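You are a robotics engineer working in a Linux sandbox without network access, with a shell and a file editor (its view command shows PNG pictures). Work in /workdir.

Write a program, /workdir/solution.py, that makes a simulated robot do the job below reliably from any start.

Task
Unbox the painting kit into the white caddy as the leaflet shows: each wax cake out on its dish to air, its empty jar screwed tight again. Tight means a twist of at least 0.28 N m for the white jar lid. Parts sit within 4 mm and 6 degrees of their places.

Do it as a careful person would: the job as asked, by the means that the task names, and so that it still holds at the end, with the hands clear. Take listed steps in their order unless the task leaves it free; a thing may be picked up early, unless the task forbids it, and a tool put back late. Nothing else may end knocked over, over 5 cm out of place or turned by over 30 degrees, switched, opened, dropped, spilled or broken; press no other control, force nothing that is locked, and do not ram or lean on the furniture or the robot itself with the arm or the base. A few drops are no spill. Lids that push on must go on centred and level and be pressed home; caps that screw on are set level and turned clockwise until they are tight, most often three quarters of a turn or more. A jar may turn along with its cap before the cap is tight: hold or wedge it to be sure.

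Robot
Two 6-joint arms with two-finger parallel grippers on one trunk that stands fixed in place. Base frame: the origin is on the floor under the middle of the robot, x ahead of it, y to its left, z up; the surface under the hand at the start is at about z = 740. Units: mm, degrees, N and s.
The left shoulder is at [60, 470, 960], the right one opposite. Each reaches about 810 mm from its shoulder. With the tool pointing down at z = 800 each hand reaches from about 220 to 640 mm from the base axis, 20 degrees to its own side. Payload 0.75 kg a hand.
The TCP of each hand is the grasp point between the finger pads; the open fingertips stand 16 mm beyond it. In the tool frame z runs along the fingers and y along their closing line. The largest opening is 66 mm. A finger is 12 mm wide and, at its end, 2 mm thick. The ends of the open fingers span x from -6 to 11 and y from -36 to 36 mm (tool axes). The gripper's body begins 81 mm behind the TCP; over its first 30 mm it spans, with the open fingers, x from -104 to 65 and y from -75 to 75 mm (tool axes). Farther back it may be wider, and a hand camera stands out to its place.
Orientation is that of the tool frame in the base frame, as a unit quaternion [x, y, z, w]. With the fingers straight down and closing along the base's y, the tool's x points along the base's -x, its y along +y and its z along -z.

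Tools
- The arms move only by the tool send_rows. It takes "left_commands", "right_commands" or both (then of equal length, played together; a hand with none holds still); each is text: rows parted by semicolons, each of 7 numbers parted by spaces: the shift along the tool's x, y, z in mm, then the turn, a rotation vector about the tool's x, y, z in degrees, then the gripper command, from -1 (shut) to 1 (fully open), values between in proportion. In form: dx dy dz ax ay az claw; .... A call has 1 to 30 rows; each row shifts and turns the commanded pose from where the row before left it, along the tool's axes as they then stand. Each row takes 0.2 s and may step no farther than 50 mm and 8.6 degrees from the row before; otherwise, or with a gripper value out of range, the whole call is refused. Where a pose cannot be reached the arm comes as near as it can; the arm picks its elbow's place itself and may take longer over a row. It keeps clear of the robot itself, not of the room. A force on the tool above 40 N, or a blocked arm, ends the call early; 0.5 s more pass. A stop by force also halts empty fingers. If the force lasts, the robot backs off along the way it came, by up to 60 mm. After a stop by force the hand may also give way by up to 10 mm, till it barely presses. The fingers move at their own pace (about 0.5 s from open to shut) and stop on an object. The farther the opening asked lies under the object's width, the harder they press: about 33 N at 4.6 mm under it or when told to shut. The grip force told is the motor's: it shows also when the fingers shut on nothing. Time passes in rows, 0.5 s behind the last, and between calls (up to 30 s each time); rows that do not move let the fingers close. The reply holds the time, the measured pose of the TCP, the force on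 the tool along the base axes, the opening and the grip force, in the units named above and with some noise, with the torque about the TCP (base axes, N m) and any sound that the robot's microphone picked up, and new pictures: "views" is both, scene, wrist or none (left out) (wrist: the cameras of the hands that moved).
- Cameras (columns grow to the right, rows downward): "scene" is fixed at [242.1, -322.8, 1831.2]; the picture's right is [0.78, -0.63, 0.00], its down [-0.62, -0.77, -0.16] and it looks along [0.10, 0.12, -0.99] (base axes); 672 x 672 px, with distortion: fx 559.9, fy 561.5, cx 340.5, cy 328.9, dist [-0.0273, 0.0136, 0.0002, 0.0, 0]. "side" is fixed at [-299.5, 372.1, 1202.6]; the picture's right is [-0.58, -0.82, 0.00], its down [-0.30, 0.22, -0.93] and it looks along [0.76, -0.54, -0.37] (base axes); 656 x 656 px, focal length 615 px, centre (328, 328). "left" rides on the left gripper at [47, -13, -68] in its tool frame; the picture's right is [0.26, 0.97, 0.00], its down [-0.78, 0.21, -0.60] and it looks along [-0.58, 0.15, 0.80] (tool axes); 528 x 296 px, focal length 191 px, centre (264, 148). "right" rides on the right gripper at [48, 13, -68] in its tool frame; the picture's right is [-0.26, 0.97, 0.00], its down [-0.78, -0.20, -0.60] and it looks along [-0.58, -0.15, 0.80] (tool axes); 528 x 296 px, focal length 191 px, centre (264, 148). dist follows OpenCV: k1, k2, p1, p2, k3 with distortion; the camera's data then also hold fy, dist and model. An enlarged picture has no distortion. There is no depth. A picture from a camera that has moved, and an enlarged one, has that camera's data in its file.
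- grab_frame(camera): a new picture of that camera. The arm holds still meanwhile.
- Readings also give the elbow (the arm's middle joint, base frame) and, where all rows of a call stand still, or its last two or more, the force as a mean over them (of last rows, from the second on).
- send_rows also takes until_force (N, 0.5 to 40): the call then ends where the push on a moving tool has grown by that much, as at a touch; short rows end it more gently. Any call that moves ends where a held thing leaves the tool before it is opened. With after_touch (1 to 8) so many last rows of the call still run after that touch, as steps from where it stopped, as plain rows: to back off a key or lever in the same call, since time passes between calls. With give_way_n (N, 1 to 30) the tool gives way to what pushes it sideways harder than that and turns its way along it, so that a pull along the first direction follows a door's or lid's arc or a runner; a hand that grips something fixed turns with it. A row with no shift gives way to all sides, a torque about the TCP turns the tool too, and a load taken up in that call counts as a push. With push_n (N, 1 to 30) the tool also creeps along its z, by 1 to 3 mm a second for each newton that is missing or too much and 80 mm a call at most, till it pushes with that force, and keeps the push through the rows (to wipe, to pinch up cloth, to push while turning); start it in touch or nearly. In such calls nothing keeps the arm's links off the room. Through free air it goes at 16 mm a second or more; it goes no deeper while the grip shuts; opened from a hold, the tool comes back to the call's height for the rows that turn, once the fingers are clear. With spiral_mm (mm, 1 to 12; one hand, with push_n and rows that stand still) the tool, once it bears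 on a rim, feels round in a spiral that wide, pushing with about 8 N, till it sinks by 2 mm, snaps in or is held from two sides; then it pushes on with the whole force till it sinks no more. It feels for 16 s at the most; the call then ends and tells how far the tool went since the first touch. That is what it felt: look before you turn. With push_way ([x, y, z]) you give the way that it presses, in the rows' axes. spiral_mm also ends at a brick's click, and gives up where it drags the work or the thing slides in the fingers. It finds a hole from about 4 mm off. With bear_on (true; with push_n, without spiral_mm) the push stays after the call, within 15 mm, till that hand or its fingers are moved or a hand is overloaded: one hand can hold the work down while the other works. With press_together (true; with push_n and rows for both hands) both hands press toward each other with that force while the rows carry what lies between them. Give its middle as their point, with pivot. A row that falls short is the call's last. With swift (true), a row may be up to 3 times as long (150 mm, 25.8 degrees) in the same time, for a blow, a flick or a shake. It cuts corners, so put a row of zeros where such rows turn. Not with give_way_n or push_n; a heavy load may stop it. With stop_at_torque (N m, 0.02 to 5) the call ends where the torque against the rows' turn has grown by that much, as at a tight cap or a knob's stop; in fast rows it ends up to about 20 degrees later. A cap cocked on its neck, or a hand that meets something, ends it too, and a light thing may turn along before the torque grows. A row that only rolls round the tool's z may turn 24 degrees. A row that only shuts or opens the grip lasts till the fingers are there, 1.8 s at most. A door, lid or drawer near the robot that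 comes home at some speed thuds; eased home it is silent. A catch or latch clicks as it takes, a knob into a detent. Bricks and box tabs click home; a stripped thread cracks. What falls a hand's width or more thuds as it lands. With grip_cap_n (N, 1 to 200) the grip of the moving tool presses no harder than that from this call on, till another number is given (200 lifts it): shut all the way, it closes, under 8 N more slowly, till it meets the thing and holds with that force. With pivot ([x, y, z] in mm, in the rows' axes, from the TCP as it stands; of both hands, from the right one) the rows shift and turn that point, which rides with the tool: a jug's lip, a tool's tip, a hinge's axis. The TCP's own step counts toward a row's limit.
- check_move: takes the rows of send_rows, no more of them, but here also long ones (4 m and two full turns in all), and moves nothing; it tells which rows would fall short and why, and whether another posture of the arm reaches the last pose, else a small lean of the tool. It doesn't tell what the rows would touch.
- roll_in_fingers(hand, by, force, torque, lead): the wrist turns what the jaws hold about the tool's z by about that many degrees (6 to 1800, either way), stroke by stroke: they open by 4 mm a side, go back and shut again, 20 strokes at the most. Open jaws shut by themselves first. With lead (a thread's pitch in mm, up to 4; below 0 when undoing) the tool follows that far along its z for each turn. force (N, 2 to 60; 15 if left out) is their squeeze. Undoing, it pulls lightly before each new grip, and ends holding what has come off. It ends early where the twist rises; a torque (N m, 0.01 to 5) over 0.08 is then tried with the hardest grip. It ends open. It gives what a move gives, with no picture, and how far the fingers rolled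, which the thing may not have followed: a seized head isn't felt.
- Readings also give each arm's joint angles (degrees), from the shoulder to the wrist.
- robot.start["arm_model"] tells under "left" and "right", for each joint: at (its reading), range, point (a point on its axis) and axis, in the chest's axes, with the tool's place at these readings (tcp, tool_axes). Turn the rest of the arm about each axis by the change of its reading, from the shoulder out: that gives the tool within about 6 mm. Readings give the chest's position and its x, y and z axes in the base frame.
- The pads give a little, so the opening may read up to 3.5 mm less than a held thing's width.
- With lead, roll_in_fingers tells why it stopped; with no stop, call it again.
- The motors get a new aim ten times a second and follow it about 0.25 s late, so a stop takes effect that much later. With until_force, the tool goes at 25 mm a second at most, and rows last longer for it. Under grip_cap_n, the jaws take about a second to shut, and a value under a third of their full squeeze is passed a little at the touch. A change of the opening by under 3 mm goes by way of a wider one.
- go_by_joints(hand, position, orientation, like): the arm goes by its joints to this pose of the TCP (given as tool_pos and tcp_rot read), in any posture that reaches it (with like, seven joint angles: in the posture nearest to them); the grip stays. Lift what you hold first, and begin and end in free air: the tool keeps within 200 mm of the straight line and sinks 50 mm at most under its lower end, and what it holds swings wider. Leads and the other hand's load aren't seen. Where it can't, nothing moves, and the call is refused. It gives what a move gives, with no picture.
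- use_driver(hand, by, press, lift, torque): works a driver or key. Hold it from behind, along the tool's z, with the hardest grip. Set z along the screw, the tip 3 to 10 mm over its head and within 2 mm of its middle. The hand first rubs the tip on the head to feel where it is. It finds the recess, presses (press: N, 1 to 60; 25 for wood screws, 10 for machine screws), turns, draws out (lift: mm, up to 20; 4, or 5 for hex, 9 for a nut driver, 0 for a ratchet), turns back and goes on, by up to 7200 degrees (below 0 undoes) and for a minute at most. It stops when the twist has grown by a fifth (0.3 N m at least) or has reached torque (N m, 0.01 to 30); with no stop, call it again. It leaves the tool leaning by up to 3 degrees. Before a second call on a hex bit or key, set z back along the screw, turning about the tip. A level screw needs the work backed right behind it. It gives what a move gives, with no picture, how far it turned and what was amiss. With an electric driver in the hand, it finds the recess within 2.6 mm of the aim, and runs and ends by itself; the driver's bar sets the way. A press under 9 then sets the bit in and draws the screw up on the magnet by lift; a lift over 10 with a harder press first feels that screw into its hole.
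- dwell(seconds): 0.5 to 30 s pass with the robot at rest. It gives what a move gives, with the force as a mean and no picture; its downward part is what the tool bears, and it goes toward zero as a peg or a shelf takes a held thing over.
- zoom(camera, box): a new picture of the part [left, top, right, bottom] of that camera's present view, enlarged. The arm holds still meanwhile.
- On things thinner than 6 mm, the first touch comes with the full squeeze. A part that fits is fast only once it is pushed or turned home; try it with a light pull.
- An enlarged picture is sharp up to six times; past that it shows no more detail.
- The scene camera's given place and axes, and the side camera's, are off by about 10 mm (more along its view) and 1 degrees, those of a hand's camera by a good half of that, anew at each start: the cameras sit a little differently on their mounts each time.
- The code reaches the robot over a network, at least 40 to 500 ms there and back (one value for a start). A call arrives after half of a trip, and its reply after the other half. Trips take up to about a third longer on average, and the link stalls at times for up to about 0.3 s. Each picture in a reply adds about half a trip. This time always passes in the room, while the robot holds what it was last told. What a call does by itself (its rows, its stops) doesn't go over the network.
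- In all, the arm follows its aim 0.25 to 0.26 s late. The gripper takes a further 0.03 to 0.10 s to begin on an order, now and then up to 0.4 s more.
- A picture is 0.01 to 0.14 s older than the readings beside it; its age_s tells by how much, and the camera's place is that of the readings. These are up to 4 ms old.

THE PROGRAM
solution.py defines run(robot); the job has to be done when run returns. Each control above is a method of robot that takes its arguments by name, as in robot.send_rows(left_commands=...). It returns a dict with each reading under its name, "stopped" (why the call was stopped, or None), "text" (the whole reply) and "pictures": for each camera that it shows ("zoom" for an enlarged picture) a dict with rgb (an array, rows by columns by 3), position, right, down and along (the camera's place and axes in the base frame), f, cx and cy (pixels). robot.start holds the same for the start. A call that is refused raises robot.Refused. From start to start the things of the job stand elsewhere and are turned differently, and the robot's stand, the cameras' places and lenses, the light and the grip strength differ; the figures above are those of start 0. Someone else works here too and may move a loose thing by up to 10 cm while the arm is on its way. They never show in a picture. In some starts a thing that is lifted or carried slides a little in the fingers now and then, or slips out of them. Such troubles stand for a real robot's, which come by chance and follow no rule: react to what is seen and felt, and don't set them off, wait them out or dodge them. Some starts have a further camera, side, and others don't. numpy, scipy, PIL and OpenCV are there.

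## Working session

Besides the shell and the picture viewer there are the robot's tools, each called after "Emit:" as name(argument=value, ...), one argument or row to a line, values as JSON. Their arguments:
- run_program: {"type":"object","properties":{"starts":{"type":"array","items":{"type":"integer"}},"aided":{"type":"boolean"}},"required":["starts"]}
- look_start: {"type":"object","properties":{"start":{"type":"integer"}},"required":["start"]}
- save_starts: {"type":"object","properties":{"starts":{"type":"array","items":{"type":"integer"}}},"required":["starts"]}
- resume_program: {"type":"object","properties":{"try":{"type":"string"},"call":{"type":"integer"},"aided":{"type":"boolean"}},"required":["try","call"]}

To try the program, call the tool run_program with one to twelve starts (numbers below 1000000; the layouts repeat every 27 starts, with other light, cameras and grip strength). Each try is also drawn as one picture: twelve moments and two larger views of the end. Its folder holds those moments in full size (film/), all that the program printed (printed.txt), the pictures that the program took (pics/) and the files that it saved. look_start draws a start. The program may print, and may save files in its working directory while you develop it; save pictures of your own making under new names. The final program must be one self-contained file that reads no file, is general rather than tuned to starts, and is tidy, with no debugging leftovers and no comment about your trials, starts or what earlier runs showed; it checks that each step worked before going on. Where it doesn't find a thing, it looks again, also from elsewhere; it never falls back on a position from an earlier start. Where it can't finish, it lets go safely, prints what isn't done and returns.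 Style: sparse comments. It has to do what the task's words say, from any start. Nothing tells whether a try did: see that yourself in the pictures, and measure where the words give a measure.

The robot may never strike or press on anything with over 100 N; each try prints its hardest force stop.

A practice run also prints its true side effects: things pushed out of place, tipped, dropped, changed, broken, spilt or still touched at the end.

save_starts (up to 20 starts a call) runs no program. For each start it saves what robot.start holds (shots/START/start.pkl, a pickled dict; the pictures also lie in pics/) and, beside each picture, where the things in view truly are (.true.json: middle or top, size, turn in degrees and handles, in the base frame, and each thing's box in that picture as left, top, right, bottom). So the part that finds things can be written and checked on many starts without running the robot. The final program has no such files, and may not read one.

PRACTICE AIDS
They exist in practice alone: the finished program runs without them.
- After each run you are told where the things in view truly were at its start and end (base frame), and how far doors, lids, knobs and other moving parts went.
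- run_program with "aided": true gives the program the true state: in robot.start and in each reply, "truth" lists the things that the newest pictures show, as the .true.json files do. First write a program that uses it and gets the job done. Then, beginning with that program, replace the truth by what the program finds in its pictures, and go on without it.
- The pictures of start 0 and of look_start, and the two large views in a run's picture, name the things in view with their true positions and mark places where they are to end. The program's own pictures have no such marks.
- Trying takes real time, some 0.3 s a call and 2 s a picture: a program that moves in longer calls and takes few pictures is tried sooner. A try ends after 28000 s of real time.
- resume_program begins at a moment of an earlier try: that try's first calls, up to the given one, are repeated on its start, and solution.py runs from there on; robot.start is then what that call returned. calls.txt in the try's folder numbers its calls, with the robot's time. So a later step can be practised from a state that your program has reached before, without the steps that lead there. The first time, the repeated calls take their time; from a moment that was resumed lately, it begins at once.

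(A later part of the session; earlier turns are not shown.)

```bash
cd /workdir; cat src/i_plan.py
```

```text
# ---------------------------------------------------------------- choosing an arm, a grip and a way

STAND = box((-300, 165), (-600, 600), (0, 835))  # in the base frame
WALL = box((-900, 900), (-900, -600), (0, 2000))  # in the work frame
WRIST_ROOM = 64.0
CAMERA_SIGHT = vec(-0.58, 0, 0.81)


@functools.lru_cache(maxsize=None)
def hand_shape(side, width):
    """Points on the hand, and the room that each is to be given."""
    points = []
    for s in (1, -1):
        for back in (0, 2.5, 5, 8, 11, 15, 19, 24, 29, 35, 42, 50, 58, 66):
            near_in, near_out, far_in, far_out = finger_section(s, width, back)
            points += [np.linspace(near_in, far_in, 4), np.linspace(near_out, far_out, 5)]
    body = box((-33, 25), (-75, 75), (-110, -81)) + box((42, 68), (-13 * side - 12, -13 * side + 12), (-96, -68))
    body += box((-35, 35), (-40, 40), (-200, -110)) + box((-23, 23), (-21, 21), (-16, 16)).moved(Pose((-83.5, 0, -130), about_y(-25)))
    points = np.vstack(points + [body.skin(14)])
    return points, np.clip(0.1 * (4 - points[:, 2]), 0, 7)


def aligned(thing, pose, grip, tool):
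    """The tool's pose for this grip on a part at this pose, spun to lie nearest to the given tool."""
    spin = heading(pose.R.T @ tool.R[:, 1]) - heading(grip.R[:, 1])
    if thing.period:
        spin = thing.period * round(spin / thing.period)
    return pose * Pose(R=about_z(spin)) * grip


def way_in(tool):
    """Upward, in the plane of the fingers."""
    return unit(Z - tool.R[:, 1] * tool.R[2, 1])


class Stop:
    """A tool pose at which a part is taken or left, with the opening of the fingers there."""

    def __init__(self, tool, q, opening, cost):
        self.tool, self.q, self.opening, self.cost = tool, q, opening, cost


class Transfer:
    def __init__(self, thing, arm, grip, pick, goal, drop, final):
        self.thing, self.arm, self.grip, self.pick, self.goal, self.drop, self.final = thing, arm, grip, pick, goal, drop, final
        self.cost = grip.cost + pick.cost + drop.cost


class Planner:
    def __init__(self, rig, things):
        self.rig, self.things, self.foreign = rig, things, None

    def bodies(self, *without):
        return sum((t.body() for t in self.things if t.pose is not None and t not in without), Solids())

    def furniture(self):
        return WALL + STAND.moved(self.rig.from_base)

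    def obstacles(self, *without):
        return self.bodies(*without) + self.rig.site.solids() + self.furniture()

    def wrist_room(self, tool):
        return self.furniture().distance([tool(-HAND * Z)])[0]

    def intrusion(self, points):
        """How deep points reach into the room over unknown things that stand round the board."""
        cells = (points[:, :2] + FIELD) / FOREIGN_CELL
        depth = ndimage.map_coordinates(self.foreign, cells.T, order=1, mode="nearest") + 12
        return float(np.minimum(depth, TABLE + 150 - points[:, 2]).max(initial=0))

    def posture_cost(self, q, tool):
        if q is None or (q < Q_LOW + 7).any() or (q > Q_HIGH - 7).any() or q[2] < 38 or abs(q[4]) < 14 or abs(q[3]) > 120:
            return NEVER
        sight, room = angle(tool.R @ CAMERA_SIGHT, -Z), self.wrist_room(tool) - WRIST_ROOM
        strain = vec(70 - q[2], 32 - abs(q[4]), abs(q[5]) - 145, abs(q[3]) - 20, sight - 25, 20 - room) / (16, 9, 12, 50, 22, 10)
        return float((np.maximum(strain, 0) ** 2).sum()) + (q[4] < 0) if room > 0 else NEVER

    def room_cost(self, arm, thing, pose, tool, width, obstacles):
        """The best opening of the fingers at this pose, and the cost of how narrow things are there."""
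        obstacles, best = obstacles.near(tool((0, 0, -70)), 190), (NEVER, OPEN)
        for spare, extra in ((12, 0), (8, 0.6), (5, 2.5)):
            points, room = hand_shape(arm.side, min(width + spare, OPEN))
            points = tool(points)
            rising = [points + way_in(tool) * h for h in (0, 3, 12, 28)]
            gaps = [(obstacles.distance(p) - room).min() for p in rising]
            gap = min(gaps)
            if gap > 0.3 and min((thing.body(pose).distance(p) - 0.3 * room).min() for p in rising[::2]) > 0.5:
                cost = extra + 0.5 * max(5 - min(gaps[1:]), 0) ** 2 + 0.5 * self.intrusion(points)
                best = min(best, (cost, min(width + spare, OPEN)))
            if gap > 2.5 or gap < -4:
                break
        hidden = obstacles.hides([pose.p + Z * thing.depth(pose.R)], tool((47, 0, -68)) + 30 * Z)[0]
        return best[0] + 6 * hidden, best[1]

    def stop(self, arm, thing, pose, grip, obstacles, limit=NEVER):
        """The best way for an arm to have this grip on a part at this pose, or None."""
        if not thing.period:
            pose = Pose(pose.p, about_z(heading(pose.R[:, 2])) @ about_y(angle(pose.R[:, 2], Z)))
        tools = [pose * Pose(R=about_z(spin)) * grip.pose for spin in np.arange(0, 360, thing.period or 10)]
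        tools = [t for t in tools if t.R[2, 2] < -0.3 and abs(t.R[2, 1]) < 0.42]
        joints = [arm.joints_for(t, exact=False) for t in tools]
        costs = [self.posture_cost(q, t) + 12 * t.R[2, 1] ** 2 for q, t in zip(joints, tools)]
        best = None
        for k in np.argsort(costs):
            if costs[k] >= limit:
                break
            over = tools[k].shifted(way_in(tools[k]) * max(hover_height(thing, pose, tools[k]), thing.sink + 24))
            if self.posture_cost(arm.joints_for(over, joints[k], False), over) < NEVER:
                cost, opening = self.room_cost(arm, thing, pose, tools[k], grip.width, obstacles)
                if costs[k] + cost < limit:
                    limit, best = costs[k] + cost, Stop(tools[k], joints[k], opening, costs[k] + cost)
        return best

    def picks(self, thing, pose, obstacles):
        found = [(arm, grip, self.stop(arm, thing, pose, grip, obstacles, 60)) for arm in self.rig.arms.values() for grip in thing.grips]
        return [f for f in found if f[2]]

    def best(self, thing, picks, goals, obstacles, final, drops):
        """The cheapest transfer by one of these picks to one of these poses; drops keeps what has been worked out."""
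        best = None
        for arm, grip, pick in sorted(picks, key=lambda p: p[1].cost + p[2].cost):
            for goal in goals:
                if best is None or grip.cost + pick.cost < best.cost:
                    if (arm, grip, goal) not in drops:
                        drops[arm, grip, goal] = self.stop(arm, thing, goal.shifted(Z * thing.fall * final), grip, obstacles, 60)
                    drop = drops[arm, grip, goal]
                    if drop and (best is None or grip.cost + pick.cost + drop.cost < best.cost):
                        best = Transfer(thing, arm, grip, pick, goal, drop, final)
        return best

    def free_spots(self, thing, obstacles, lean, in_cartons, room=14):
        """Poses at which a part can be set down with room round it; a lying part turns its top end to a shoulder."""
        site, poses = self.rig.site, []
        spots = [site.poses["caddy"]((-137, y, BOARD)) for y in range(-120, 121, 30)]
        if in_cartons:
            spots += [site.poses[side + " carton"]((x, y, FLOOR)) for side in SIDE for x in (-85, -30, 25, 80) for y in (-55, 0, 55)]
        for p in spots:
            turns = [heading(self.rig.from_base(shoulder(s)) - p) for s in (1, -1)] if lean else {0.0, thing.yaw}
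            turns = [*turns, 90, -90] if thing.half > 50 else turns
            poses += [Pose(p + Z * thing.depth(R), R) for R in (about_z(turn) @ about_y(lean) for turn in turns)]
        return [p for p in poses if self.room_round(thing, p, obstacles) > room]

    def room_round(self, thing, pose, obstacles):
        tall = obstacles[obstacles.centre[:, 2] + obstacles.half.min(1) > FLOOR + 1]
        return tall.distance(pose(thing.solids.skin(8))).min()

    def lift_way(self, thing, obstacles):
        """The direction in which a part comes up most freely, and how deep it would still cut into something."""
        skin, near = thing.pose(thing.solids.skin(5)), obstacles.near(thing.pose.p, thing.half + 70)
        start = min(near.distance(skin).min(), 0)
        ways = [Z] + [unit(Z + slope * flat(a)) for slope in (0.4, 0.9) for a in range(0, 360, 45)]
        cuts = [max(start - min(near.distance(skin + h * way).min() for h in (3, 6, 10, 16, 24)), 0) for way in ways]
        k = int(np.argmin([max(c, 0.4) + 2 * (1 - w[2]) for c, w in zip(cuts, ways)]))
        return ways[k], cuts[k]

    def free_goals(self, thing):
        others = [t for t in self.things if t is not thing and t.pose is not None]
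        skin = thing.solids.skin(6)
        return [g for g in thing.goals(self.rig.site)
                if all(t.body().distance(g(skin) + h * Z).min() > 0 for t in others for h in (0, 12, 30))]

    def toward_goal(self, thing, obstacles):
        """The next transfer that takes a part to its place: straight there, or to where another grip can take over."""
        goals, drops = self.free_goals(thing), {}
        if not goals or self.lift_way(thing, obstacles)[1] > 1.5:
            return None
        picks = self.picks(thing, thing.pose, obstacles)
        best = self.best(thing, picks, goals, obstacles, True, drops)
        cost = best.cost if best else NEVER
        enough = 11
        for lean, in_cartons in [(lean, far) for lean in thing.leans[:1] + thing.lying for far in (False, True)]:
            for spot in self.free_spots(thing, obstacles, lean, in_cartons) if picks and cost > enough else ():
                first = self.best(thing, picks, [spot], obstacles, False, drops)
                if first and first.cost + 7 < cost and norm(spot.minus(thing.pose)) > 25:
                    second = self.best(thing, self.picks(thing, spot, obstacles), goals, obstacles, True, drops)
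                    if second and first.cost + second.cost + 6 < cost:
                        best, cost = first, first.cost + second.cost + 6
            enough = 30
        if best:
            best.total = cost
        return best

    def aside(self, thing, clear_of):
        """A transfer that takes a part out of the way of a point."""
        obstacles = self.obstacles(thing)
        if self.lift_way(thing, obstacles)[1] > 2.5:
            return None
        picks = self.picks(thing, thing.pose, obstacles)
        spots = [s for s in self.free_spots(thing, obstacles, thing.leans[0], True) if norm(s.p - clear_of) > 90]
        return self.best(thing, picks, spots, obstacles, False, {})

    def next_transfer(self, thing):
        best = self.toward_goal(thing, self.obstacles(thing))
        if best and best.total < 30:
            return best
        points = [thing.pose.p] + [g.p for g in thing.goals(self.rig.site)]
        loose = [(t.body().distance(points).min(), k) for k, t in enumerate(self.things) if t is not thing and t.pose and not t.placed]
        for gap, k in sorted(loose):
            if gap < thing.solids.half[:, :2].max() + 22:
                move = self.aside(self.things[k], thing.pose.p)
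                if move and (best is None or move.cost + 12 < best.total):
                    return move
        return best

    def route(self, arm, goal):
        """Joint angles from where the arm is to the goal, raised in between as far as it takes to keep clear."""
        points = hand_shape(arm.side, round(max(arm.width, arm.opening)))[0][::5]
        if arm.load:
            points = np.vstack([points, arm.hold(arm.load.solids.skin(12))])
        obstacles, best = self.obstacles(arm.load), (NEVER, None)
        for lift in (0, 4, 8, 14, 22, 32):
            count = int(np.abs((goal - arm.q) / (4.5, 4.5, 5, 7, 7, 7)).max() * 1.15 + lift / 2) + 3
            share, edge = np.linspace(0, 1, count + 1), min(lift / 2.5 / count, 0.4) + 1e-9
            path = arm.q + np.outer(smooth((share - 0.6 * edge) / (1 - 1.2 * edge)), goal - arm.q)
            path[:, 1] -= lift * smooth(np.minimum(share, 1 - share) / edge)
            tools = [arm.true_pose(q) for q in path]
            clouds = np.array([t(points) for t in tools])
            gaps = vec(*[min(obstacles.near(t.p, 260).distance(c).min(), 30 - self.intrusion(c)) for t, c in zip(tools, clouds)])
            wanted = np.minimum(*[gaps[k] + 0.3 * np.linalg.norm(clouds - clouds[k], axis=2).max(1) for k in (0, -1)]).clip(None, 28)
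            lack = (wanted - gaps).max() if path[:, 1].min() > Q_LOW[1] + 2 else NEVER
            if lack < best[0] - 1:
                best = lack, path[1:]
            if lack < 4:
                break
        return list(best[1])


def smooth(share):
    t = np.clip(share, 0, 1)
    return 0.3 * t + 0.7 * (3 - 2 * t) * t * t


def hover_height(thing, pose, tool):
    """How far over a grip the fingertips are well clear of the part."""
    return float(max(pose.p[2] + thing.depth(-pose.R) - tool((PAD_X, 0, TIP))[2], 6) + 24)
```

```bash
cd /workdir; cat src/k_handling.py src/m_job.py src/z_main.py
```

```text
# ---------------------------------------------------------------- picking up and setting down

class Replan(Trouble):
    """Things are not quite as the plan took them to be."""


def parked(arm):
    return inverse(arm.side, Pose((50, 200 * arm.side, 980), about_z(-90 * arm.side) @ DOWN))


def joint_line(arm, goal):
    return [arm.q + (goal - arm.q) * share for share in eased(np.abs(goal - arm.q).max() / 5)]


class Handler:
    def __init__(self, rig, stock):
        self.rig, self.stock, self.planner, self.active = rig, stock, stock.planner, None

    def travel(self, arm, q):
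        if q is None:
            raise Trouble("the %s arm cannot reach that far" % arm.name)
        path = self.planner.route(arm, q)
        straight = [k for k, p in enumerate(path[:-1]) if abs(p[4]) < 9]
        first, last = (straight[0], straight[-1] + 1) if straight else (len(path), len(path))
        legs = ((arm.follow, path[:first]), (lambda rest: arm.jump(rest[0]) or arm.follow(rest[:1]), path[last:]),
                (arm.follow, path[last + 1:]))
        if not all(go(leg) for go, leg in legs if leg):
            raise Trouble("the %s arm was stopped on its way" % arm.name)

    def park(self):
        if self.active:
            self.travel(self.active, parked(self.active))
            self.active = None

    def use(self, arm):
        if self.active is not arm:
            self.park()
            self.active = arm
        for attempt in range(3):
            if arm.known:
                return
            self.calibrate(arm, attempt)
        if not arm.known:
            raise Trouble("the %s hand's camera does not show the caddy" % arm.name)

    def make_known(self, arm):
        if not arm.known:
            self.use(arm)

    def within_reach(self, arm, tool):
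        """Joint angles for a tool pose, drawn toward the shoulder as far as need be."""
        inward = unit((self.rig.from_base(shoulder(arm.side)) - tool.p) * (1, 1, 0))
        return next(q for q in (arm.joints_for(tool.shifted(15 * k * inward)) for k in range(30)) if q is not None and q[2] > 45)

    def calibrate(self, arm, attempt):
        s = arm.side
        self.travel(arm, self.within_reach(arm, Pose((-70 + 20 * attempt, (60 + 25 * attempt) * s, 960), about_z(-30 * s) @ DOWN)))
        views = []
        for opening in (40, OPEN):
            arm.grip(opening)
            views.append((arm.picture((144, 70, 384, 204)), arm.width))
        if not arm.learn_mount(views):
            return
        view = self.stock.look(arm)
        if view.fixed:
            arm.gain = arm.gain * self.rig.site.colour_gain([view])
            self.travel(arm, self.within_reach(arm, Pose((-110, 120 * s, 890), about_z(-80 * s) @ about_y(10) @ DOWN)))
            self.stock.look(arm)

    def peer(self, arm, point):
        """A close view of a point, from the side of the arm's shoulder."""
        self.use(arm)
        arm.opening = OPEN
        R = about_z(heading(self.rig.from_base(shoulder(arm.side)) - point)) @ about_y(26) @ DOWN
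        self.travel(arm, self.within_reach(arm, Pose(vec(*point[:2], 770) - R @ (-11, 0, 160), R)))
        return self.stock.look(arm)

    def nearer_arm(self, point):
        return min(self.rig.arms.values(), key=lambda arm: norm(self.rig.from_base(shoulder(arm.side)) - point))

    def inspect(self, thing):
        """Takes a close look at a part and at what lies next to it."""
        view = self.peer(self.nearer_arm(thing.pose.p), thing.pose.p)
        self.examine(thing, view, 100)
        self.stock.review_neighbours(thing, view)

    def sweep(self, thing):
        """Searches the table with the hands' cameras."""
        for y, x in itertools.product((340, 170, 0, -170, -340), (-110, 110)):
            point = vec(x, y, BOARD)
            finder = self.stock.finder(self.peer(self.nearer_arm(point), point), point)
            found = finder.find(thing, ZONE[np.linalg.norm(ZONE - point, axis=1) < 175], 6)
            if found and found[0].quality > 0.62:
                return self.stock.note(thing, found[0])

    def move(self, arm, target, step=12.0):
        if not arm.move(target, step):
            raise Trouble("the %s hand was stopped" % arm.name)

    def holds(self, arm, width):
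        return max(width - 4.5, 0.4 * width) < arm.width < width + 3.5

    def pick(self, move):
        arm, thing, grip, tool = move.arm, move.thing, move.grip, move.pick.tool
        self.use(arm)
        arm.opening = move.pick.opening
        planned = thing.pose
        self.travel(arm, arm.joints_for(tool.shifted(way_in(tool) * hover_height(thing, planned, tool)), move.pick.q))
        for stage in range(2):
            self.examine(thing, self.stock.look(arm), 100 if stage == 0 else 10)
            if stage == 0 and self.stock.is_home(thing):
                thing.placed = True
                raise Replan("the %s is in its place already" % thing.name)
            self.confirm(thing, planned)
            tool = aligned(thing, thing.pose, grip.pose, tool)
            if stage == 0:
                over = tool.shifted(way_in(tool) * (hover_height(thing, planned, tool) - 21))
                self.move(arm, over)
                arm.settle(over, (1.3, 3.0, 1.5), PAD_POINT, 3)
                self.move(arm, tool, 5)
            arm.settle(tool, (2.0, 2.0, 2.0) if stage == 0 else (1.1, 1.0, 1.5), PAD_POINT, 3)
        arm.grip(0, thing.squeeze)
        if not self.holds(arm, grip.width):
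            arm.grip(move.pick.opening)
            raise Trouble("the fingers missed the %s" % thing.name)
        arm.load, arm.hold = thing, centred(thing, arm.pose.inv() * thing.pose, grip)
        arm.held_width, arm.origin, thing.placed = arm.width, thing.pose if thing.level else None, False
        thing.surprises, thing.doubted = 0, False
        way = self.planner.lift_way(thing, self.planner.obstacles(thing))[0]
        self.move(arm, arm.pose.shifted(way * 30), 7)

    def confirm(self, thing, planned):
        """Calls a pick off if the part is not as planned; every other large change is first checked from above."""
        change = departure(thing, planned)
        if change > 20:
            thing.doubted = not thing.doubted
            if thing.doubted:
                thing.pose = None
                raise Trouble("the %s has moved" % thing.name)
        if change > 3 + thing.surprises:
            thing.surprises += 1
            raise Replan("the %s is not where it was thought to be" % thing.name)

    def examine(self, thing, view, reach):
        sighting = self.stock.seek(thing, view, reach)
        if sighting.quality < 0.45:
            thing.pose = None
            raise Trouble("the %s is not to be seen" % thing.name)
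        self.stock.note(thing, sighting)

    def still_holds(self, arm):
        return arm.width > arm.held_width - np.clip(0.25 * arm.held_width, 1.0, 8.0)

    def check_hold(self, arm, margin=0.3):
        """Looks where the hand is, and how the part sits in it; a slide must fit better by the margin to be believed."""
        thing = arm.load
        view = self.stock.look(arm)
        if not self.still_holds(arm):
            raise Trouble("the %s slipped out of the fingers" % thing.name)
        tool, around = view.tool, self.planner.obstacles(thing)
        pose = tool * arm.hold
        axes, pad = np.kron(np.eye(2), tool.R), Pose(tool(PAD_POINT))

        def fit(start, shift, lean):
            lever = np.eye(6)
            lever[:3, 3:] = np.radians(np.cross(np.eye(3), start.p - pad.p)).T
            spread = lever @ axes * vec(shift, 0.2, shift, 0.6 * lean + 0.2, lean, 0.6 * lean + 0.2)
            return Sighting(thing, view, around, start, without_spin(thing, start.R, spread @ spread.T), 2.0 + shift)

        best = fit(pose, 0.5, 0.35)
        slides = ([pose.shifted(-h * way_in(tool)) for h in (2.5, 5, 7.5)], 0.7, 0.5, margin / 3), \
                 ([pad.nudged(np.r_[0, 0, 0, a * tool.R[:, 1]]) * pad.inv() * pose for a in (-10, -5, 0, 5, 10)], 0.7, 3, margin * 0.7), \
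                 ([pose.nudged(axes @ vec(x, 0, z, 0, a, 0)) for x, z, a in SLIDES], 3, 4, margin)
        for starts, shift, lean, need in slides:
            if best.share < 0.97 - need:
                other = max((fit(s, shift, lean) for s in starts), key=lambda s: s.evidence)
                if other.share > best.share + need and other.evidence > best.evidence * (1 + need) + 2:
                    best = other
        if best.share > 0.4:
            arm.hold = tool.inv() * best.pose
        self.last_hold = best
        return view

    def place(self, move):
        arm, thing, goal = move.arm, move.thing, move.goal
        sink = thing.sink if move.final else 0.0
        down = -goal.R[2] * thing.depth(goal.R)

        def tool_at(height):
            return aligned(thing, goal.shifted(Z * height), arm.hold.inv(), move.drop.tool)

        self.travel(arm, arm.joints_for(tool_at(sink + 24), move.drop.q))
        view = self.check_hold(arm)
        if move.final and not self.stock.caddy_stands(view):
            raise Trouble("the caddy is not where it was")
        def has_sunk():
            return (arm.pose * arm.hold)(down)[2] - goal(down)[2] < (0.4 * sink if move.final else 8)

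        for attempt in range(4):
            self.move(arm, tool_at(sink + 7), 7)
            self.check_hold(arm, 0.12 if attempt else 0.3)
            tips = min(tool_at(0)(finger_section(s, arm.width, 0))[:, 2].min() for s in (1, -1))
            last = max(0.3, goal(down)[2] + sink + 1.0 - tips)
            way_down = tool_at(last), arm.hold(down), sink - last, thing.play if move.final else 2.0
            done = arm.ease_in(*way_down) or has_sunk()
            if not done and sink > 4 and (attempt or thing.half < 50) and self.still_holds(arm):
                arm.feel_in(-Z)
                done = arm.ease_in(*way_down) or has_sunk()
            if not self.still_holds(arm):
                raise Trouble("the %s slipped out of the fingers" % thing.name)
            if done:
                break
            self.move(arm, tool_at(sink + 14), 7)
        else:
            raise Trouble("the %s does not go into its place" % thing.name)
        self.release(arm, move.drop.opening, goal)
        sighting = self.stock.seek(thing, self.stock.look(arm), 40)
        if sighting.quality > (0.6 if sink > 20 else 0.4):
            self.stock.note(thing, sighting)
        elif sink < 20:
            thing.pose = None
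            raise Trouble("the %s is not where it was put" % thing.name)
        thing.placed = self.stock.is_home(thing)

    def release(self, arm, opening, pose):
        thing = arm.load
        arm.grip(opening)
        arm.load, thing.pose, thing.level = None, aligned(thing, pose, Pose(), arm.pose * arm.hold), True
        self.move(arm, arm.pose.shifted(way_in(arm.pose) * hover_height(thing, pose, arm.pose)), 8)

    def report(self, trouble):
        print("Trying again:", trouble)

    @contextlib.contextmanager
    def regardless(self):
        try:
            yield
        except Trouble as trouble:
            self.report(trouble)

    def rise(self, arm, height):
        for step in (height, height / 3):
            try:
                return arm.move(arm.pose.shifted(way_in(arm.pose) * step), 8)
            except Trouble:
                continue

    def set_down(self, arm):
        """Puts what the hand holds back where it came from, or else on a free spot."""
        thing = arm.load
        obstacles, grip = self.planner.obstacles(thing), Grip(Z, 0, 0, arm.width + 1)
        grip.pose = arm.hold.inv()
        spots = [s for lean in thing.leans[:1] + thing.lying for s in self.planner.free_spots(thing, obstacles, lean, True)]
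        if arm.origin and self.planner.room_round(thing, arm.origin, self.planner.bodies(thing)) > 5:
            spots.append(arm.origin)
        stops = [(self.planner.stop(arm, thing, spot, grip, obstacles, 60), spot) for spot in spots]
        stops = [(stop.cost + 10 * (spot is not arm.origin), k, stop, spot) for k, (stop, spot) in enumerate(stops) if stop]
        if not stops:
            raise Trouble("there is no room to set the %s down" % thing.name)
        stop, spot = min(stops)[2:]
        self.place(Transfer(thing, arm, grip, stop, spot, stop, False))

    def back_off(self):
        """Leaves the working hand empty and clear of things."""
        arm = self.active
        for attempt in range(3):
            if arm is None or arm.load is None or not self.still_holds(arm):
                break
            with self.regardless():
                if arm.pose.p[2] < 850:
                    self.rise(arm, 30)
                return self.set_down(arm)
        if arm is not None:
            if arm.load is not None and self.still_holds(arm):
                self.lower_till_touch(arm)
            if arm.load is not None:
                arm.load.pose, arm.load = None, None
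            if arm.opening < arm.width + 1:
                arm.grip(arm.width + 10)
            self.rise(arm, 35)

    def lower_till_touch(self, arm):
        """Brings what the hand holds down on the board in front of the caddy."""
        part = arm.pose * arm.hold
        spot = self.rig.site.poses["caddy"]((-137, np.clip(part.p[1], -120, 120), max(part.p[2], 860)))
        with self.regardless():
            self.travel(arm, arm.joints_for(arm.pose.shifted(spot - part.p), arm.q))
        drop = (arm.pose * arm.hold)(arm.load.solids.skin(10))[:, 2].min() - BOARD
        with self.regardless():
            arm.move(arm.pose.shifted(-Z * drop), 5, free=False, until_force=6)

    def transfer(self, move):
        if isinstance(move.thing, Jar) and not move.thing.tight and move.grip.tilt < 60:
            return Screwing(self, move).run()
        self.pick(move)
        self.place(move)


PAD_POINT = (PAD_X, 0, TIP - 5)
SLIDES = [(x, z, a) for x, z in ((0, 0), (5, 0), (-5, 0), (0, 5), (0, -4)) for a in (0, 12, -12)]


def departure(thing, planned):
    """How far a part has shifted or turned from where the plan had it, in millimetres and degrees alike."""
    turn = angle(thing.pose.R[:, 0], planned.R[:, 0]) if thing.period else 0.0
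    return max(norm(thing.pose.p - planned.p), 0.75 * angle(thing.pose.R[:, 2], planned.R[:, 2]), 0.75 * min(turn, 180 - turn))


def centred(thing, hold, grip):
    """A part's pose in the tool frame once the fingers have squared it up."""
    meant = aligned(thing, Pose(), grip.pose, hold.inv()).inv()
    turn = swing(hold.R @ meant.R[1], Y)
    return Pose((hold.p[0], meant.p[1], hold.p[2]), turn @ hold.R)


# ---------------------------------------------------------------- the job

class Job:
    def __init__(self, robot):
        self.rig = Rig(robot)
        self.stock = Inventory(self.rig)
        self.hands = Handler(self.rig, self.stock)

    def begin(self):
        arms = self.rig.arms.values()
        for arm in arms:
            arm.anchor()
        if not any(self.rig.follow({arm: joint_line(arm, parked(arm)) for arm in arms}) for _ in range(2)):
            raise Trouble("the arms could not clear the view")
        if not any(self.stock.overhead.locate() for _ in range(3)):
            raise Trouble("the caddy is not to be seen")
        self.stock.survey()
        self.rig.from_base = self.stock.overhead.base_frame()

    def survey(self):
        self.hands.park()
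        self.stock.survey()

    def attempt(self, step, *arguments):
        """Runs a step; if it fails, frees the hands and looks at everything afresh."""
        try:
            step(*arguments)
            return True
        except Replan as trouble:
            self.hands.report(trouble)
            return True
        except (Trouble, self.rig.robot.Refused) as trouble:
            self.hands.report(trouble)
            self.hands.back_off()
            self.survey()
            return False

    def advance(self, thing):
        move = self.stock.planner.next_transfer(thing)
        if move is None:
            self.hands.inspect(thing)
            move = self.stock.planner.next_transfer(thing)
        if move is None:
            raise Trouble("there is no way to take the %s to its place" % thing.name)
        self.hands.transfer(move)

    def set_aside(self, thing):
        move = self.stock.planner.aside(thing, thing.pose.p) or self.stock.planner.next_transfer(thing)
        if move is None:
            raise Trouble("there is no way to lift the %s" % thing.name)
        self.hands.transfer(move)

    def find(self, thing):
        """Looks for a missing part from above, from close by, and, if it is a cake, in the jars and under the trays."""
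        self.survey()
        if thing.pose is None:
            self.attempt(self.hands.sweep, thing)
        for cover in [t for t in self.stock.things if isinstance(t, (Jar, Tray)) and isinstance(thing, Cake)]:
            for _ in range(3):
                unchecked = not cover.tight if isinstance(cover, Jar) else not cover.level
                if thing.pose is None and cover.pose is not None and unchecked and self.attempt(self.set_aside, cover):
                    self.survey()

    def put_away(self, thing):
        failures = 0
        for _ in range(12):
            if thing.pose is None:
                self.find(thing)
            if thing.placed or thing.pose is None or failures > 3:
                return
            failures += not self.attempt(self.advance, thing)

    def run(self):
        self.begin()
        for _ in range(3):
            for thing in self.stock.things:
                self.put_away(thing)
            self.survey()
            if all(thing.placed for thing in self.stock.things):
                return

    def let_go(self):
        for step in (self.hands.back_off, self.hands.park):
            try:
                step()
            except (Trouble, self.rig.robot.Refused) as trouble:
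                print("Could not clear the hand:", trouble)


def run(robot):
    job = Job(robot)
    try:
        job.run()
    except (Trouble, Defeat, robot.Refused) as trouble:
        print("Giving up:", trouble)
    finally:
        job.let_go()
    left = [thing.name for thing in job.stock.things if not thing.placed]
    print("Not done: " + ", ".join(left) if left else "All parts are in the caddy, and both lids are tight.")
```

```bash
cd /workdir; cat src/g_things.py src/j_survey.py
```

```text
# ---------------------------------------------------------------- the parts of the kit
# A part's frame starts in its middle, with z up as the part is to stand in the caddy.

BACKGROUND = vec(195, 188, 172)
BEADS = {"pink": vec(125, 45, 70), "blue": vec(40, 48, 80)}
SMOKE, STEEL = vec(135, 130, 118), vec(110, 110, 105)
PLASTIC_HUE = {"pink": (26.0, 15.0), "blue": (113.0, 20.0)}
TWEEZERS_SHAPE = ((-60, 2.1, 1.2), (-38, 4.1, 2.5), (-25, 5, 2.5), (10, 5, 2.2), (57, 4.5, 1.5))


def flanks(radii, low, high, eye, inner, outer, count):
    """The two outlines of a cone or cylinder that stands along z."""
    half = np.degrees(np.arccos(min(radii[0] / max(norm(eye[:2]), 1e-6), 1)))
    normals = [flat(heading(eye) + s * half) for s in (1, -1)]
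    e = join([segment(n * radii[0] + Z * low, n * radii[1] + Z * high, n, inner, outer, count) for n in normals])
    return e if half > 20 else e[:0]


def rounded(e, eye, radius):
    """Moves points from a square edge to where it shows once it is rounded."""
    graze = unit(np.cross(e.t, eye - e.p))
    graze *= np.sign((graze * e.n).sum(1, keepdims=True))
    e.p = e.p + radius * (np.where(e.tag[:, None] == CREASE, e.n, graze) - np.sqrt(2) * e.n)
    return e


def rim(radius, z, way, eye, inner, outer, count, bevel=0.4, crease=False):
    """What shows of the edge round a cylinder's top (way 1) or bottom (way -1)."""
    e = circle(Z * z, radius, inner, outer, count)
    flank, face = (unit(eye - e.p) * e.n).sum(1) > 0.1, (eye[2] - z) * way > 0
    e.n = unit(e.n + way * Z)
    e.step[flank & face], e.tag[flank & face] = 0, CREASE
    return rounded(e[(flank != face) | (flank & face & crease)], eye, bevel)


def rough(e):
    e.tag[:] = ROUGH
    return e


def filling(radius, heights):
    return np.array([flat(a) * radius + Z * z for z in heights for a in (0, 90, 180, 270)])


class Grip:
    """The tool's pose on a part: leaning by tilt, its fingertips so far beyond a point that lies between them."""

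    def __init__(self, point, tilt, beyond, width, cost=0.0, turn=0.0):
        R = about_z(turn) @ about_y(tilt) @ DOWN
        self.pose, self.width, self.cost, self.tilt = Pose(point - R @ (PAD_X, 0, TIP - beyond), R), width, cost, abs(tilt)


def either_way(*tilts):
    return sorted({s * t for t in tilts for s in (1, -1)}, key=abs)


def down_to(drop, tilt):
    """How far leaning fingertips reach when their lower corner is to be so far under a point."""
    return (drop - 5 * abs(np.sin(np.radians(tilt)))) / np.cos(np.radians(tilt))


class Thing:
    period, yaw, squeeze, fall = 0.0, 0.0, 30, 0.3
    leans, props, lying = (0.0,), (), ()
    hue, tolerance, least = 0.0, 15.0, 0.17

    def __init__(self, colour=None):
        self.colour, self.name = colour, " ".join(filter(None, (colour, self.noun)))
        self.pose, self.level, self.placed, self.surprises, self.doubted = None, True, False, 0, False

    def tint(self, red, blue, light, shade):
        """How much each pixel looks like this part, if shadows may darken it by shade."""
        off = np.abs(wrap(np.degrees(np.arctan2(blue + 0.03, red)) - self.hue))
        return np.clip(2 - off / self.tolerance, 0, 1) * np.clip(np.hypot(red, blue + 0.03) / self.least * 2 - 1, 0, 1)

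    def body(self, pose=None):
        return self.solids.moved(pose or self.pose)

    def goals(self, site):
        return [site.poses["caddy"] * Pose(mouth + Z * (self.half - self.sink), about_z(self.yaw)) for mouth in self.mouths]

    def stances(self):
        """Orientations in which it can rest, each with whether that is on a level surface."""
        for lean in self.leans + self.props:
            span = self.period if lean % 180 == 0 else 360.0
            sweep = np.radians(span) * self.solids.half.max() * (abs(np.sin(np.radians(lean))) if lean % 180 else 1)
            for turn in np.linspace(0, span, int(max(sweep, 2 * span / 360 * self.half * np.pi * (lean == 90)) / 4.2) + 1, endpoint=False):
                yield about_z(turn) @ about_y(lean), lean in self.leans

    def depth(self, R):
        """How far its lowest point lies under its middle."""
        s, down = self.solids, -R[2]
        reach = np.abs(down @ s.axes) * s.half
        reach[s.is_round, :2] = (np.hypot(*reach[s.is_round, :2].T) / 2)[:, None]
        return float((s.centre @ down + reach.sum(1)).max())


class Cake(Thing):
    noun, half, sink, play, squeeze, fall = "wax cake", 5.0, 4.0, 1.5, 5, 2.4
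    grips = [Grip(Z * 2.5, t, down_to(4.8, t), 29, (t / 22) ** 2) for t in (0, 12, -12, 24, -24, 34)]
    solids, core = cylinder(14.5, -5, 5), np.vstack([filling(12, (2,)), filling(9, (0,)) @ about_z(45)])

    def __init__(self, colour):
        super().__init__(colour)
        self.hue, self.mouths = {"pink": 5.0, "blue": 137.0}[colour], [DISH[colour]]

    def outline(self, eye):
        c = WAX[self.colour]
        up = np.sign(eye[2])
        return join([flanks((14.5, 14.5), -4, 4, eye, c, HUE, 2), rim(14.5, 5 * up, up, eye, c, HUE, 36, 1.0, True),
                     rough(rim(14.4, -5 * up, -up, eye, 0.6 * c, BACKGROUND, 28, 1.0))])


class Jar(Thing):
    noun, half, sink, play, mouths = "jar", 15.5, 8.0, 0.7, WELLS
    grips = [Grip(Z * 9.5, t, 7, 43, (t / 30) ** 2) for t in either_way(0, 12, 24, 32, 40, 46, 52, 58)]
    grips += [Grip(Z * 9.5, t, 7, 43, 6) for t in either_way(70, 82, 94, 106, 118)]
    grips += [Grip(Z * -7, t, 6, 38, 8) for t in either_way(132, 144)]
    leans, props, lying = (0.0, 82.5, 180.0), (20.0,), (82.5,)
    tight = False
    solids, core = cylinder(21.5, 3.5, 15.5) + cylinder(19, -15.5, 3.5), np.vstack([filling(14, (13,)), filling(6, (11,))])

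    def tint(self, red, blue, light, shade):
        return np.clip(2 - np.hypot(red - 0.01, blue + 0.05) / 0.11, 0, 1) * np.clip((light + shade - 4.2) / 0.3, 0, 1)

    def outline(self, eye):
        lid = join([flanks((21.3, 21.3), 4, 15, eye, WHITE, None, 3), rim(21.5, 15.5, 1, eye, WHITE, None, 44, crease=True),
                    rim(21.3, 3.5, -1, eye, WHITE, None, 36, crease=True)])
        glass = flanks((19, 19), -15, 3, eye, SMOKE, BACKGROUND, 5) + rim(19.3, -15.5, -1, eye, SMOKE, BACKGROUND, 32)
        return lid + rough(glass)[~cylinder(25, 3.5, 15.5).hides(glass.p, eye, 0)]


class Tray(Thing):
    noun, half, sink, play, mouths, period, yaw, squeeze = "lilac tray", 8.0, 5.0, 0.8, BEDS, 180.0, 90.0, 20
    grips = [Grip(vec(x, 0, 4), t, down_to(5.5, t), 48, (t / 30) ** 2 + (x / 14) ** 2) for t in (0, 15, -15, 30, -30) for x in (0, 20, -20)]
    grips += [Grip(vec(0, y, 4), t, down_to(5.5, t), 2.4, 8 + (t / 30) ** 2) for t in (0, 25, -25) for y in (22.8, -22.8)]
    hue, tolerance, least = 58.0, 14.0, 0.15
    solids, core = open_box(44, 24, 2.4, -8, -4, 8), np.mgrid[-36:37:18, -15:16:15, 0:1].reshape(3, -1).T

    def tint(self, red, blue, light, shade):
        return super().tint(red, blue, light, shade) * np.clip((light + shade - 4.3) / 0.3, 0, 1)

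    def outline(self, eye):
        parts = []
        for out, along, reach, half in sides((44, 24)):
            def line(inset, z, n, inner, outer, tag=0, gap=4.0):
                middle, ends = out * (reach - inset) + Z * z, along * (half - 2)
                return segment(middle - ends, middle + ends, unit(n), inner, outer, int(2 * half / gap), tag)

            if unit(eye - out * reach) @ out > 0.15:
                parts += [rounded(line(0, 8, out + Z, LILAC, 0.75 * LILAC, CREASE), eye, 0.6),
                          rounded(line(0, -8, out - Z, 0.6 * LILAC, BACKGROUND, ROUGH), eye, 2.0)]
            else:
                parts += [rounded(line(0, 8, out + Z, LILAC, HUE), eye, 0.6), line(1.8, 7.8, out + Z, 0.65 * LILAC, LILAC, gap=8.0)]
        return join(parts)


class Tube(Thing):
    noun, half, sink, play = "tube", 27.0, 25.0, 0.8
    grips = [Grip(Z * 20, t, 7, 25, (t / 35) ** 2 + (0 < t < 50) + 2 * (20 < t < 50)) for t in either_way(0, 12, 24, 32, 40, 46, 52, 60)]
    grips += [Grip(Z * 0, t, 6, 24, 6) for t in either_way(70, 82, 94, 106, 118, 130)]
    grips += [Grip(Z * -16, t, 7, 24, 8) for t in either_way(132, 144)]
    leans, props, lying = (0.0, 90.0, 180.0), (72.0, 102.0), (90.0,)
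    solids, core = cylinder(12.5, -27, 27), np.vstack([filling(9, (24, 21)), filling(5, (22,)), filling(4, (-8,))])

    def __init__(self, colour):
        super().__init__(colour)
        (self.hue, self.tolerance), self.mouths = PLASTIC_HUE[colour], [TUBE_HOLE[colour]]

    def outline(self, eye):
        c, b = PLASTIC[self.colour], BEADS[self.colour]
        cap = join([flanks((12.4, 12.4), 16, 27, eye, c, HUE, 4), rim(12.5, 27, 1, eye, c, HUE, 32, 0.8, True),
                    rim(12.3, 16.4, -1, eye, c, None, 20)[:None if eye[2] > 16 else 0]])
        beads = flanks((11, 11), -25, 12, eye, b, BACKGROUND, 9) + rim(11, -25.5, -1, eye, b, BACKGROUND, 16)
        return cap + rough(beads)[~cylinder(14.5, 16, 27).hides(beads.p, eye, 0)]


class Pen(Thing):
    noun, half, sink, play = "pen", 60.0, 44.0, 1.5
    grips = [Grip(Z * z, t, 7, 10, (t < 0) * 4 + ((abs(t) - 45) / 14) ** 2 + 1.5 * (z > 4))
             for z in (4, 12) for t in either_way(45, 52, 60, 68)]
    grips += [Grip(Z * 6, t, down_to(4, 90 - abs(t)), 10, 8) for t in either_way(60, 68, 80, 92, 104, 116)]
    leans = (90.0,)
    solids = cylinder(6.4, -46, -7.5) + cylinder(5.5, -7.5, 60) + cylinder(3, -53, -46) + cylinder(1.2, -60, -53)
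    core = filling(1.5, (-48, 0, 14, 28, 42, 54))

    def __init__(self, colour):
        super().__init__(colour)
        (self.hue, self.tolerance), self.mouths = PLASTIC_HUE[colour], [PEN_HOLE[colour]]

    def outline(self, eye):
        c = PLASTIC[self.colour]
        e = join([flanks((4.8, 4.8), -6, 58, eye, c, HUE, 16), flanks((1.8, 5), -53, -46, eye, c, HUE, 3),
                  flanks((6.1, 6.1), -42, -10, eye, WHITE, None, 7), rim(4.7, 59.6, 1, eye, c, HUE, 14, 1.0),
                  rim(6.1, -45, -1, eye, WHITE, None, 16)[:None if eye[2] > 0 else 0]])
        for z, way in ((-7.2, -1), (-44.3, 1)):
            joint = circle(Z * z, 5.1, c, WHITE, 18)
            joint = joint[(unit(eye - joint.p) * joint.n).sum(1) > (0.12 if (eye[2] - z) * way < 0 else 0.55)]
            joint.n[:] = way * Z
            e = e + joint
        return e


class Tweezers(Thing):
    noun, half, sink, play, mouths, period = "tweezers", 60.0, 44.0, 0.9, [SLOT], 180.0
    grips = [Grip(Z * 8, t, 7, 10, (t < 0) * 4 + ((abs(t) - 45) / 14) ** 2) for t in either_way(45, 52, 60, 68)]
    grips += [Grip(Z * -5, t, down_to(2, 90 - abs(t)), 10, 8) for t in either_way(60, 68, 80, 92, 104, 116)]
    leans = (90.0,)
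    solids = box((-2.5, 2.5), (-5, 5), (-38, 60)) + box((-2, 2), (-3.2, 3.2), (-60, -38))
    core = filling(1.0, (-32, -15, 0, 15, 30, 45, 55))

    def tint(self, red, blue, light, shade):
        return np.clip(2 - np.hypot(red - 0.01, blue + 0.05) / 0.08, 0, 1) * np.clip((5.15 - light) / 0.15, 0, 1)

    def outline(self, eye):
        face, parts = np.sign(eye[0]), []
        for s in (1, -1):
            for (z0, y0, x0), (z1, y1, x1), count in zip(TWEEZERS_SHAPE, TWEEZERS_SHAPE[1:], (6, 3, 8, 10)):
                side = -face if s * eye[1] > 5 else face
                parts.append(segment((side * x0, s * y0, z0), (side * x1, s * y1, z1), s * Y, STEEL, None, count))
        end = -face if eye[2] > 60 else face
        return join(parts + [segment((face * 2.5, -4, -38), (face * 2.5, 4, -38), -Z, STEEL, WHITE, 8),
                             segment((1.5 * end, -2.5, 60), (1.5 * end, 2.5, 60), Z, STEEL, None, 4)])


# ---------------------------------------------------------------- keeping track of where everything is

FOREIGN_CELL = 4.0


def misplacement(thing, pose, goal):
    """How far a part is from a goal: sideways, in height, and in angle."""
    turn = abs(wrap(heading(goal.R.T @ pose.R[:, 0]), thing.period)) if thing.period else 0.0
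    at = Z * (thing.sink - thing.half)
    return vec(norm((pose(at) - goal(at))[:2]), abs(pose.p[2] - goal.p[2]), max(angle(pose.R[:, 2], Z), turn))


class Inventory:
    def __init__(self, rig):
        self.rig, self.overhead = rig, Overhead(rig)
        self.things = [Cake("pink"), Cake("blue"), Jar(), Jar(), Tray(), Tray(), Tube("pink"), Tube("blue"),
                       Pen("pink"), Pen("blue"), Tweezers()]
        self.planner = Planner(rig, self.things)

    def note(self, thing, sighting):
        thing.pose, thing.level = sighting.pose, sighting.level

    def is_home(self, thing):
        at_goal = any((misplacement(thing, thing.pose, goal) < (3, 2.5, 4)).all() for goal in thing.goals(self.rig.site))
        return at_goal and (not isinstance(thing, Jar) or thing.tight)

    def shows_caddy(self, view, share):
        edges = self.rig.site.edges(view, ["caddy"], 4)
        weight, seen = match_edges(view, edges, 1.5)[2:] if len(edges) else (np.zeros(0), np.zeros(0))
        return (weight > 0.3).sum() > max(share * seen.sum(), 25)

    def caddy_stands(self, view):
        """Whether the caddy is still where it is believed to be, by a hand's view or else from above."""
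        return self.shows_caddy(view, 0.65) or self.shows_caddy(self.overhead.close_up(self.rig.site.poses["caddy"](DECK * Z), 170), 0.28)

    def look(self, arm):
        """A view of the hand's camera, placed by the fixtures."""
        bodies = [t.body(arm.pose * arm.hold if t is arm.load else None) for t in self.things if t.pose is not None]
        self.rig.site.clutter = sum(bodies, Solids())
        return arm.look()

    def finder(self, view, point, *without):
        finder = Finder(view, self.rig.site, point)
        for thing in self.things:
            if thing.pose is not None and thing not in without and norm(thing.pose.p - point) < norm(view.pose.p - point) + 100:
                finder.add(thing)
        return finder

    def recheck(self, thing, view, doubt=1.5):
        """Fits a part where it is believed to be."""
        slack = (doubt, 0.5, 0.5, 1.5 * doubt) if thing.level else (1.5 * doubt, 2.5, 5, 4)
        cov = spread_of(thing, thing.pose.R, *slack)
        sighting = Sighting(thing, view, self.planner.obstacles(thing), thing.pose, cov, 2 * doubt, thing.level)
        if thing.sink > 20 and self.is_home(thing) and (sighting.quality > 0.45 or (sighting.shown < 0.3 and sighting.tint > 0.7)):
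            sighting.quality = max(sighting.quality, 0.8)
        return sighting

    def seek(self, thing, view, reach):
        """The best fit of a part within reach of where it is believed to be."""
        best = self.recheck(thing, view)
        if best.quality > 0.75 and thing.level:
            return best
        finder, axis = self.finder(view, thing.pose.p, thing), thing.pose.R[:, 2]
        best.quality -= 0.1 * (not thing.level)
        lean = min(thing.leans, key=lambda a: abs(a - angle(axis, Z)))
        R = swing(axis, about_z(heading(axis)) @ about_y(lean) @ Z) @ thing.pose.R
        found = [best, finder.sight(thing, Pose(finder.resting(thing, thing.pose.p, R)[0], R), True, 6)]
        if not thing.level:
            found.append(finder.sight(thing, thing.pose, False, 6))
        if max(s.quality for s in found) < 0.65:
            found += finder.find(thing, ZONE[np.linalg.norm((ZONE - thing.pose.p)[:, :2], axis=1) < reach], 6)

        def merit(s):
            if s.level:
                return s.quality + 0.03 * (s is best)
            return s.quality - 0.1 * thing.level - 0.25 * (not finder.is_propped(thing, s.pose))

        return max(found, key=merit)

    def review_neighbours(self, thing, view):
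        for other in self.things:
            if other is not thing and other.pose is not None and not other.placed and norm(other.pose.p - thing.pose.p) < 90:
                sighting = self.seek(other, view, 15)
                if sighting.quality > 0.6 and sighting.shown > 0.6:
                    self.note(other, sighting)

    def track_fixtures(self, view):
        site = self.rig.site
        for name in ("caddy", "left carton", "right carton"):
            pose = site.poses[name]
            e = site.edges(view, [name]).moved(pose.inv())

            def fit_from(start, reaches):
                return fit_edges(lambda x: [(view, e.moved(pose * planar(*x)), None, True)], start, vec(30, 30, 8), reaches)

            fit = max((fit_from(np.zeros(3), r) for r in ((3, 2, 2), (14, 8, 4, 2, 2))), key=lambda f: f.count)
            if fit.share < 0.6:
                starts = np.mgrid[-96:97:16, -96:97:16, 0:1].reshape(3, -1).T
                fit = fit_from(max((fit_from(s, (16, 6)) for s in starts), key=lambda f: f.count).x, (16, 12, 8, 4, 2, 2))
            if fit.share > 0.5 and norm(fit.x * (1, 1, 3)) > 0.8:
                site.poses[name] = pose * planar(*fit.x)
                for thing in self.things:
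                    if thing.placed and name == "caddy":
                        thing.pose = site.poses[name] * pose.inv() * thing.pose

    def survey(self):
        """Finds every part in the view from above; both arms are to be parked."""
        view = self.overhead.mosaic()
        if self.planner.foreign is None:
            self.overhead.refine(view)
        self.track_fixtures(view)
        view.caddy, unclear = self.rig.site.poses["caddy"], {}
        things = [t for t in self.things if all(t is not arm.load for arm in self.rig.arms.values())]
        for thing in things:
            if thing.pose is not None:
                sighting = self.recheck(thing, view)
                if sighting.quality < 0.5 and sighting.shown > 0.3 or norm(sighting.pose.p - thing.pose.p) > 3:
                    if thing.placed and thing.sink > 20:
                        unclear[thing] = thing.pose
                    thing.pose = None
        lost_jars = [t for t in things if isinstance(t, Jar) and t.pose is None]
        for jar in lost_jars:
            jar.tight = all(j.tight for j in lost_jars)
        for thing in things:
            for goal in self.planner.free_goals(thing) if thing.pose is None else ():
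                sighting = Sighting(thing, view, self.planner.obstacles(), goal, spread_of(thing, goal.R, 1, 1, 1, 1), 2, True)
                if sighting.quality > 0.6:
                    self.note(thing, sighting)
        finder = self.finder(view, DECK * Z)
        for kind in (Tray, Pen, Tube, Cake, Tweezers, Jar):
            found = {}
            for thing in things:
                if isinstance(thing, kind) and thing.pose is None:
                    if thing.name not in found:
                        found[thing.name] = finder.search(thing)
                    if found[thing.name] and found[thing.name][0].quality > 0.55:
                        self.note(thing, found[thing.name].pop(0))
                        finder.add(thing)
        for thing in things:
            if thing.pose is None or (thing in unclear and norm((thing.pose.p - unclear[thing].p)[:2]) < 12):
                thing.pose, thing.level = unclear.get(thing), True
            thing.placed = thing.pose is not None and self.is_home(thing)
        self.planner.foreign = self.foreign_map(view, finder.around)

    def foreign_map(self, view, known):
        """For each spot round the board, how deep it lies within things that are neither the table nor the kit."""
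        grid = np.mgrid[-FIELD[0]:FIELD[0]:FOREIGN_CELL, -FIELD[1]:FIELD[1]:FOREIGN_CELL, TABLE:TABLE + 1].transpose(1, 2, 3, 0)[:, :, 0]
        uv = view.project(grid)
        light = np.log(cv2.GaussianBlur(view.img.mean(2), (0, 0), 1.2) + 10)
        sharp = cv2.blur((np.hypot(*np.gradient(light)) > 0.022).astype(np.float32), (9, 9))
        odd = (view.sample(uv, sharp) > 0.2) & (grid[..., 0] > -200) & (view.sample(uv, cv2.blur(view.hidden, (25, 25))) == 0)
        odd[odd] = ~known[known.half[:, 2] < 65].hides(grid[odd] + 3 * Z, view.pose.p, -9)
        labels = ndimage.label(ndimage.binary_dilation(odd, iterations=2))[0]
        odd &= np.bincount(labels.ravel())[labels] > 150
        return FOREIGN_CELL * (ndimage.distance_transform_edt(ndimage.distance_transform_edt(~odd) < 16) - 16)
```

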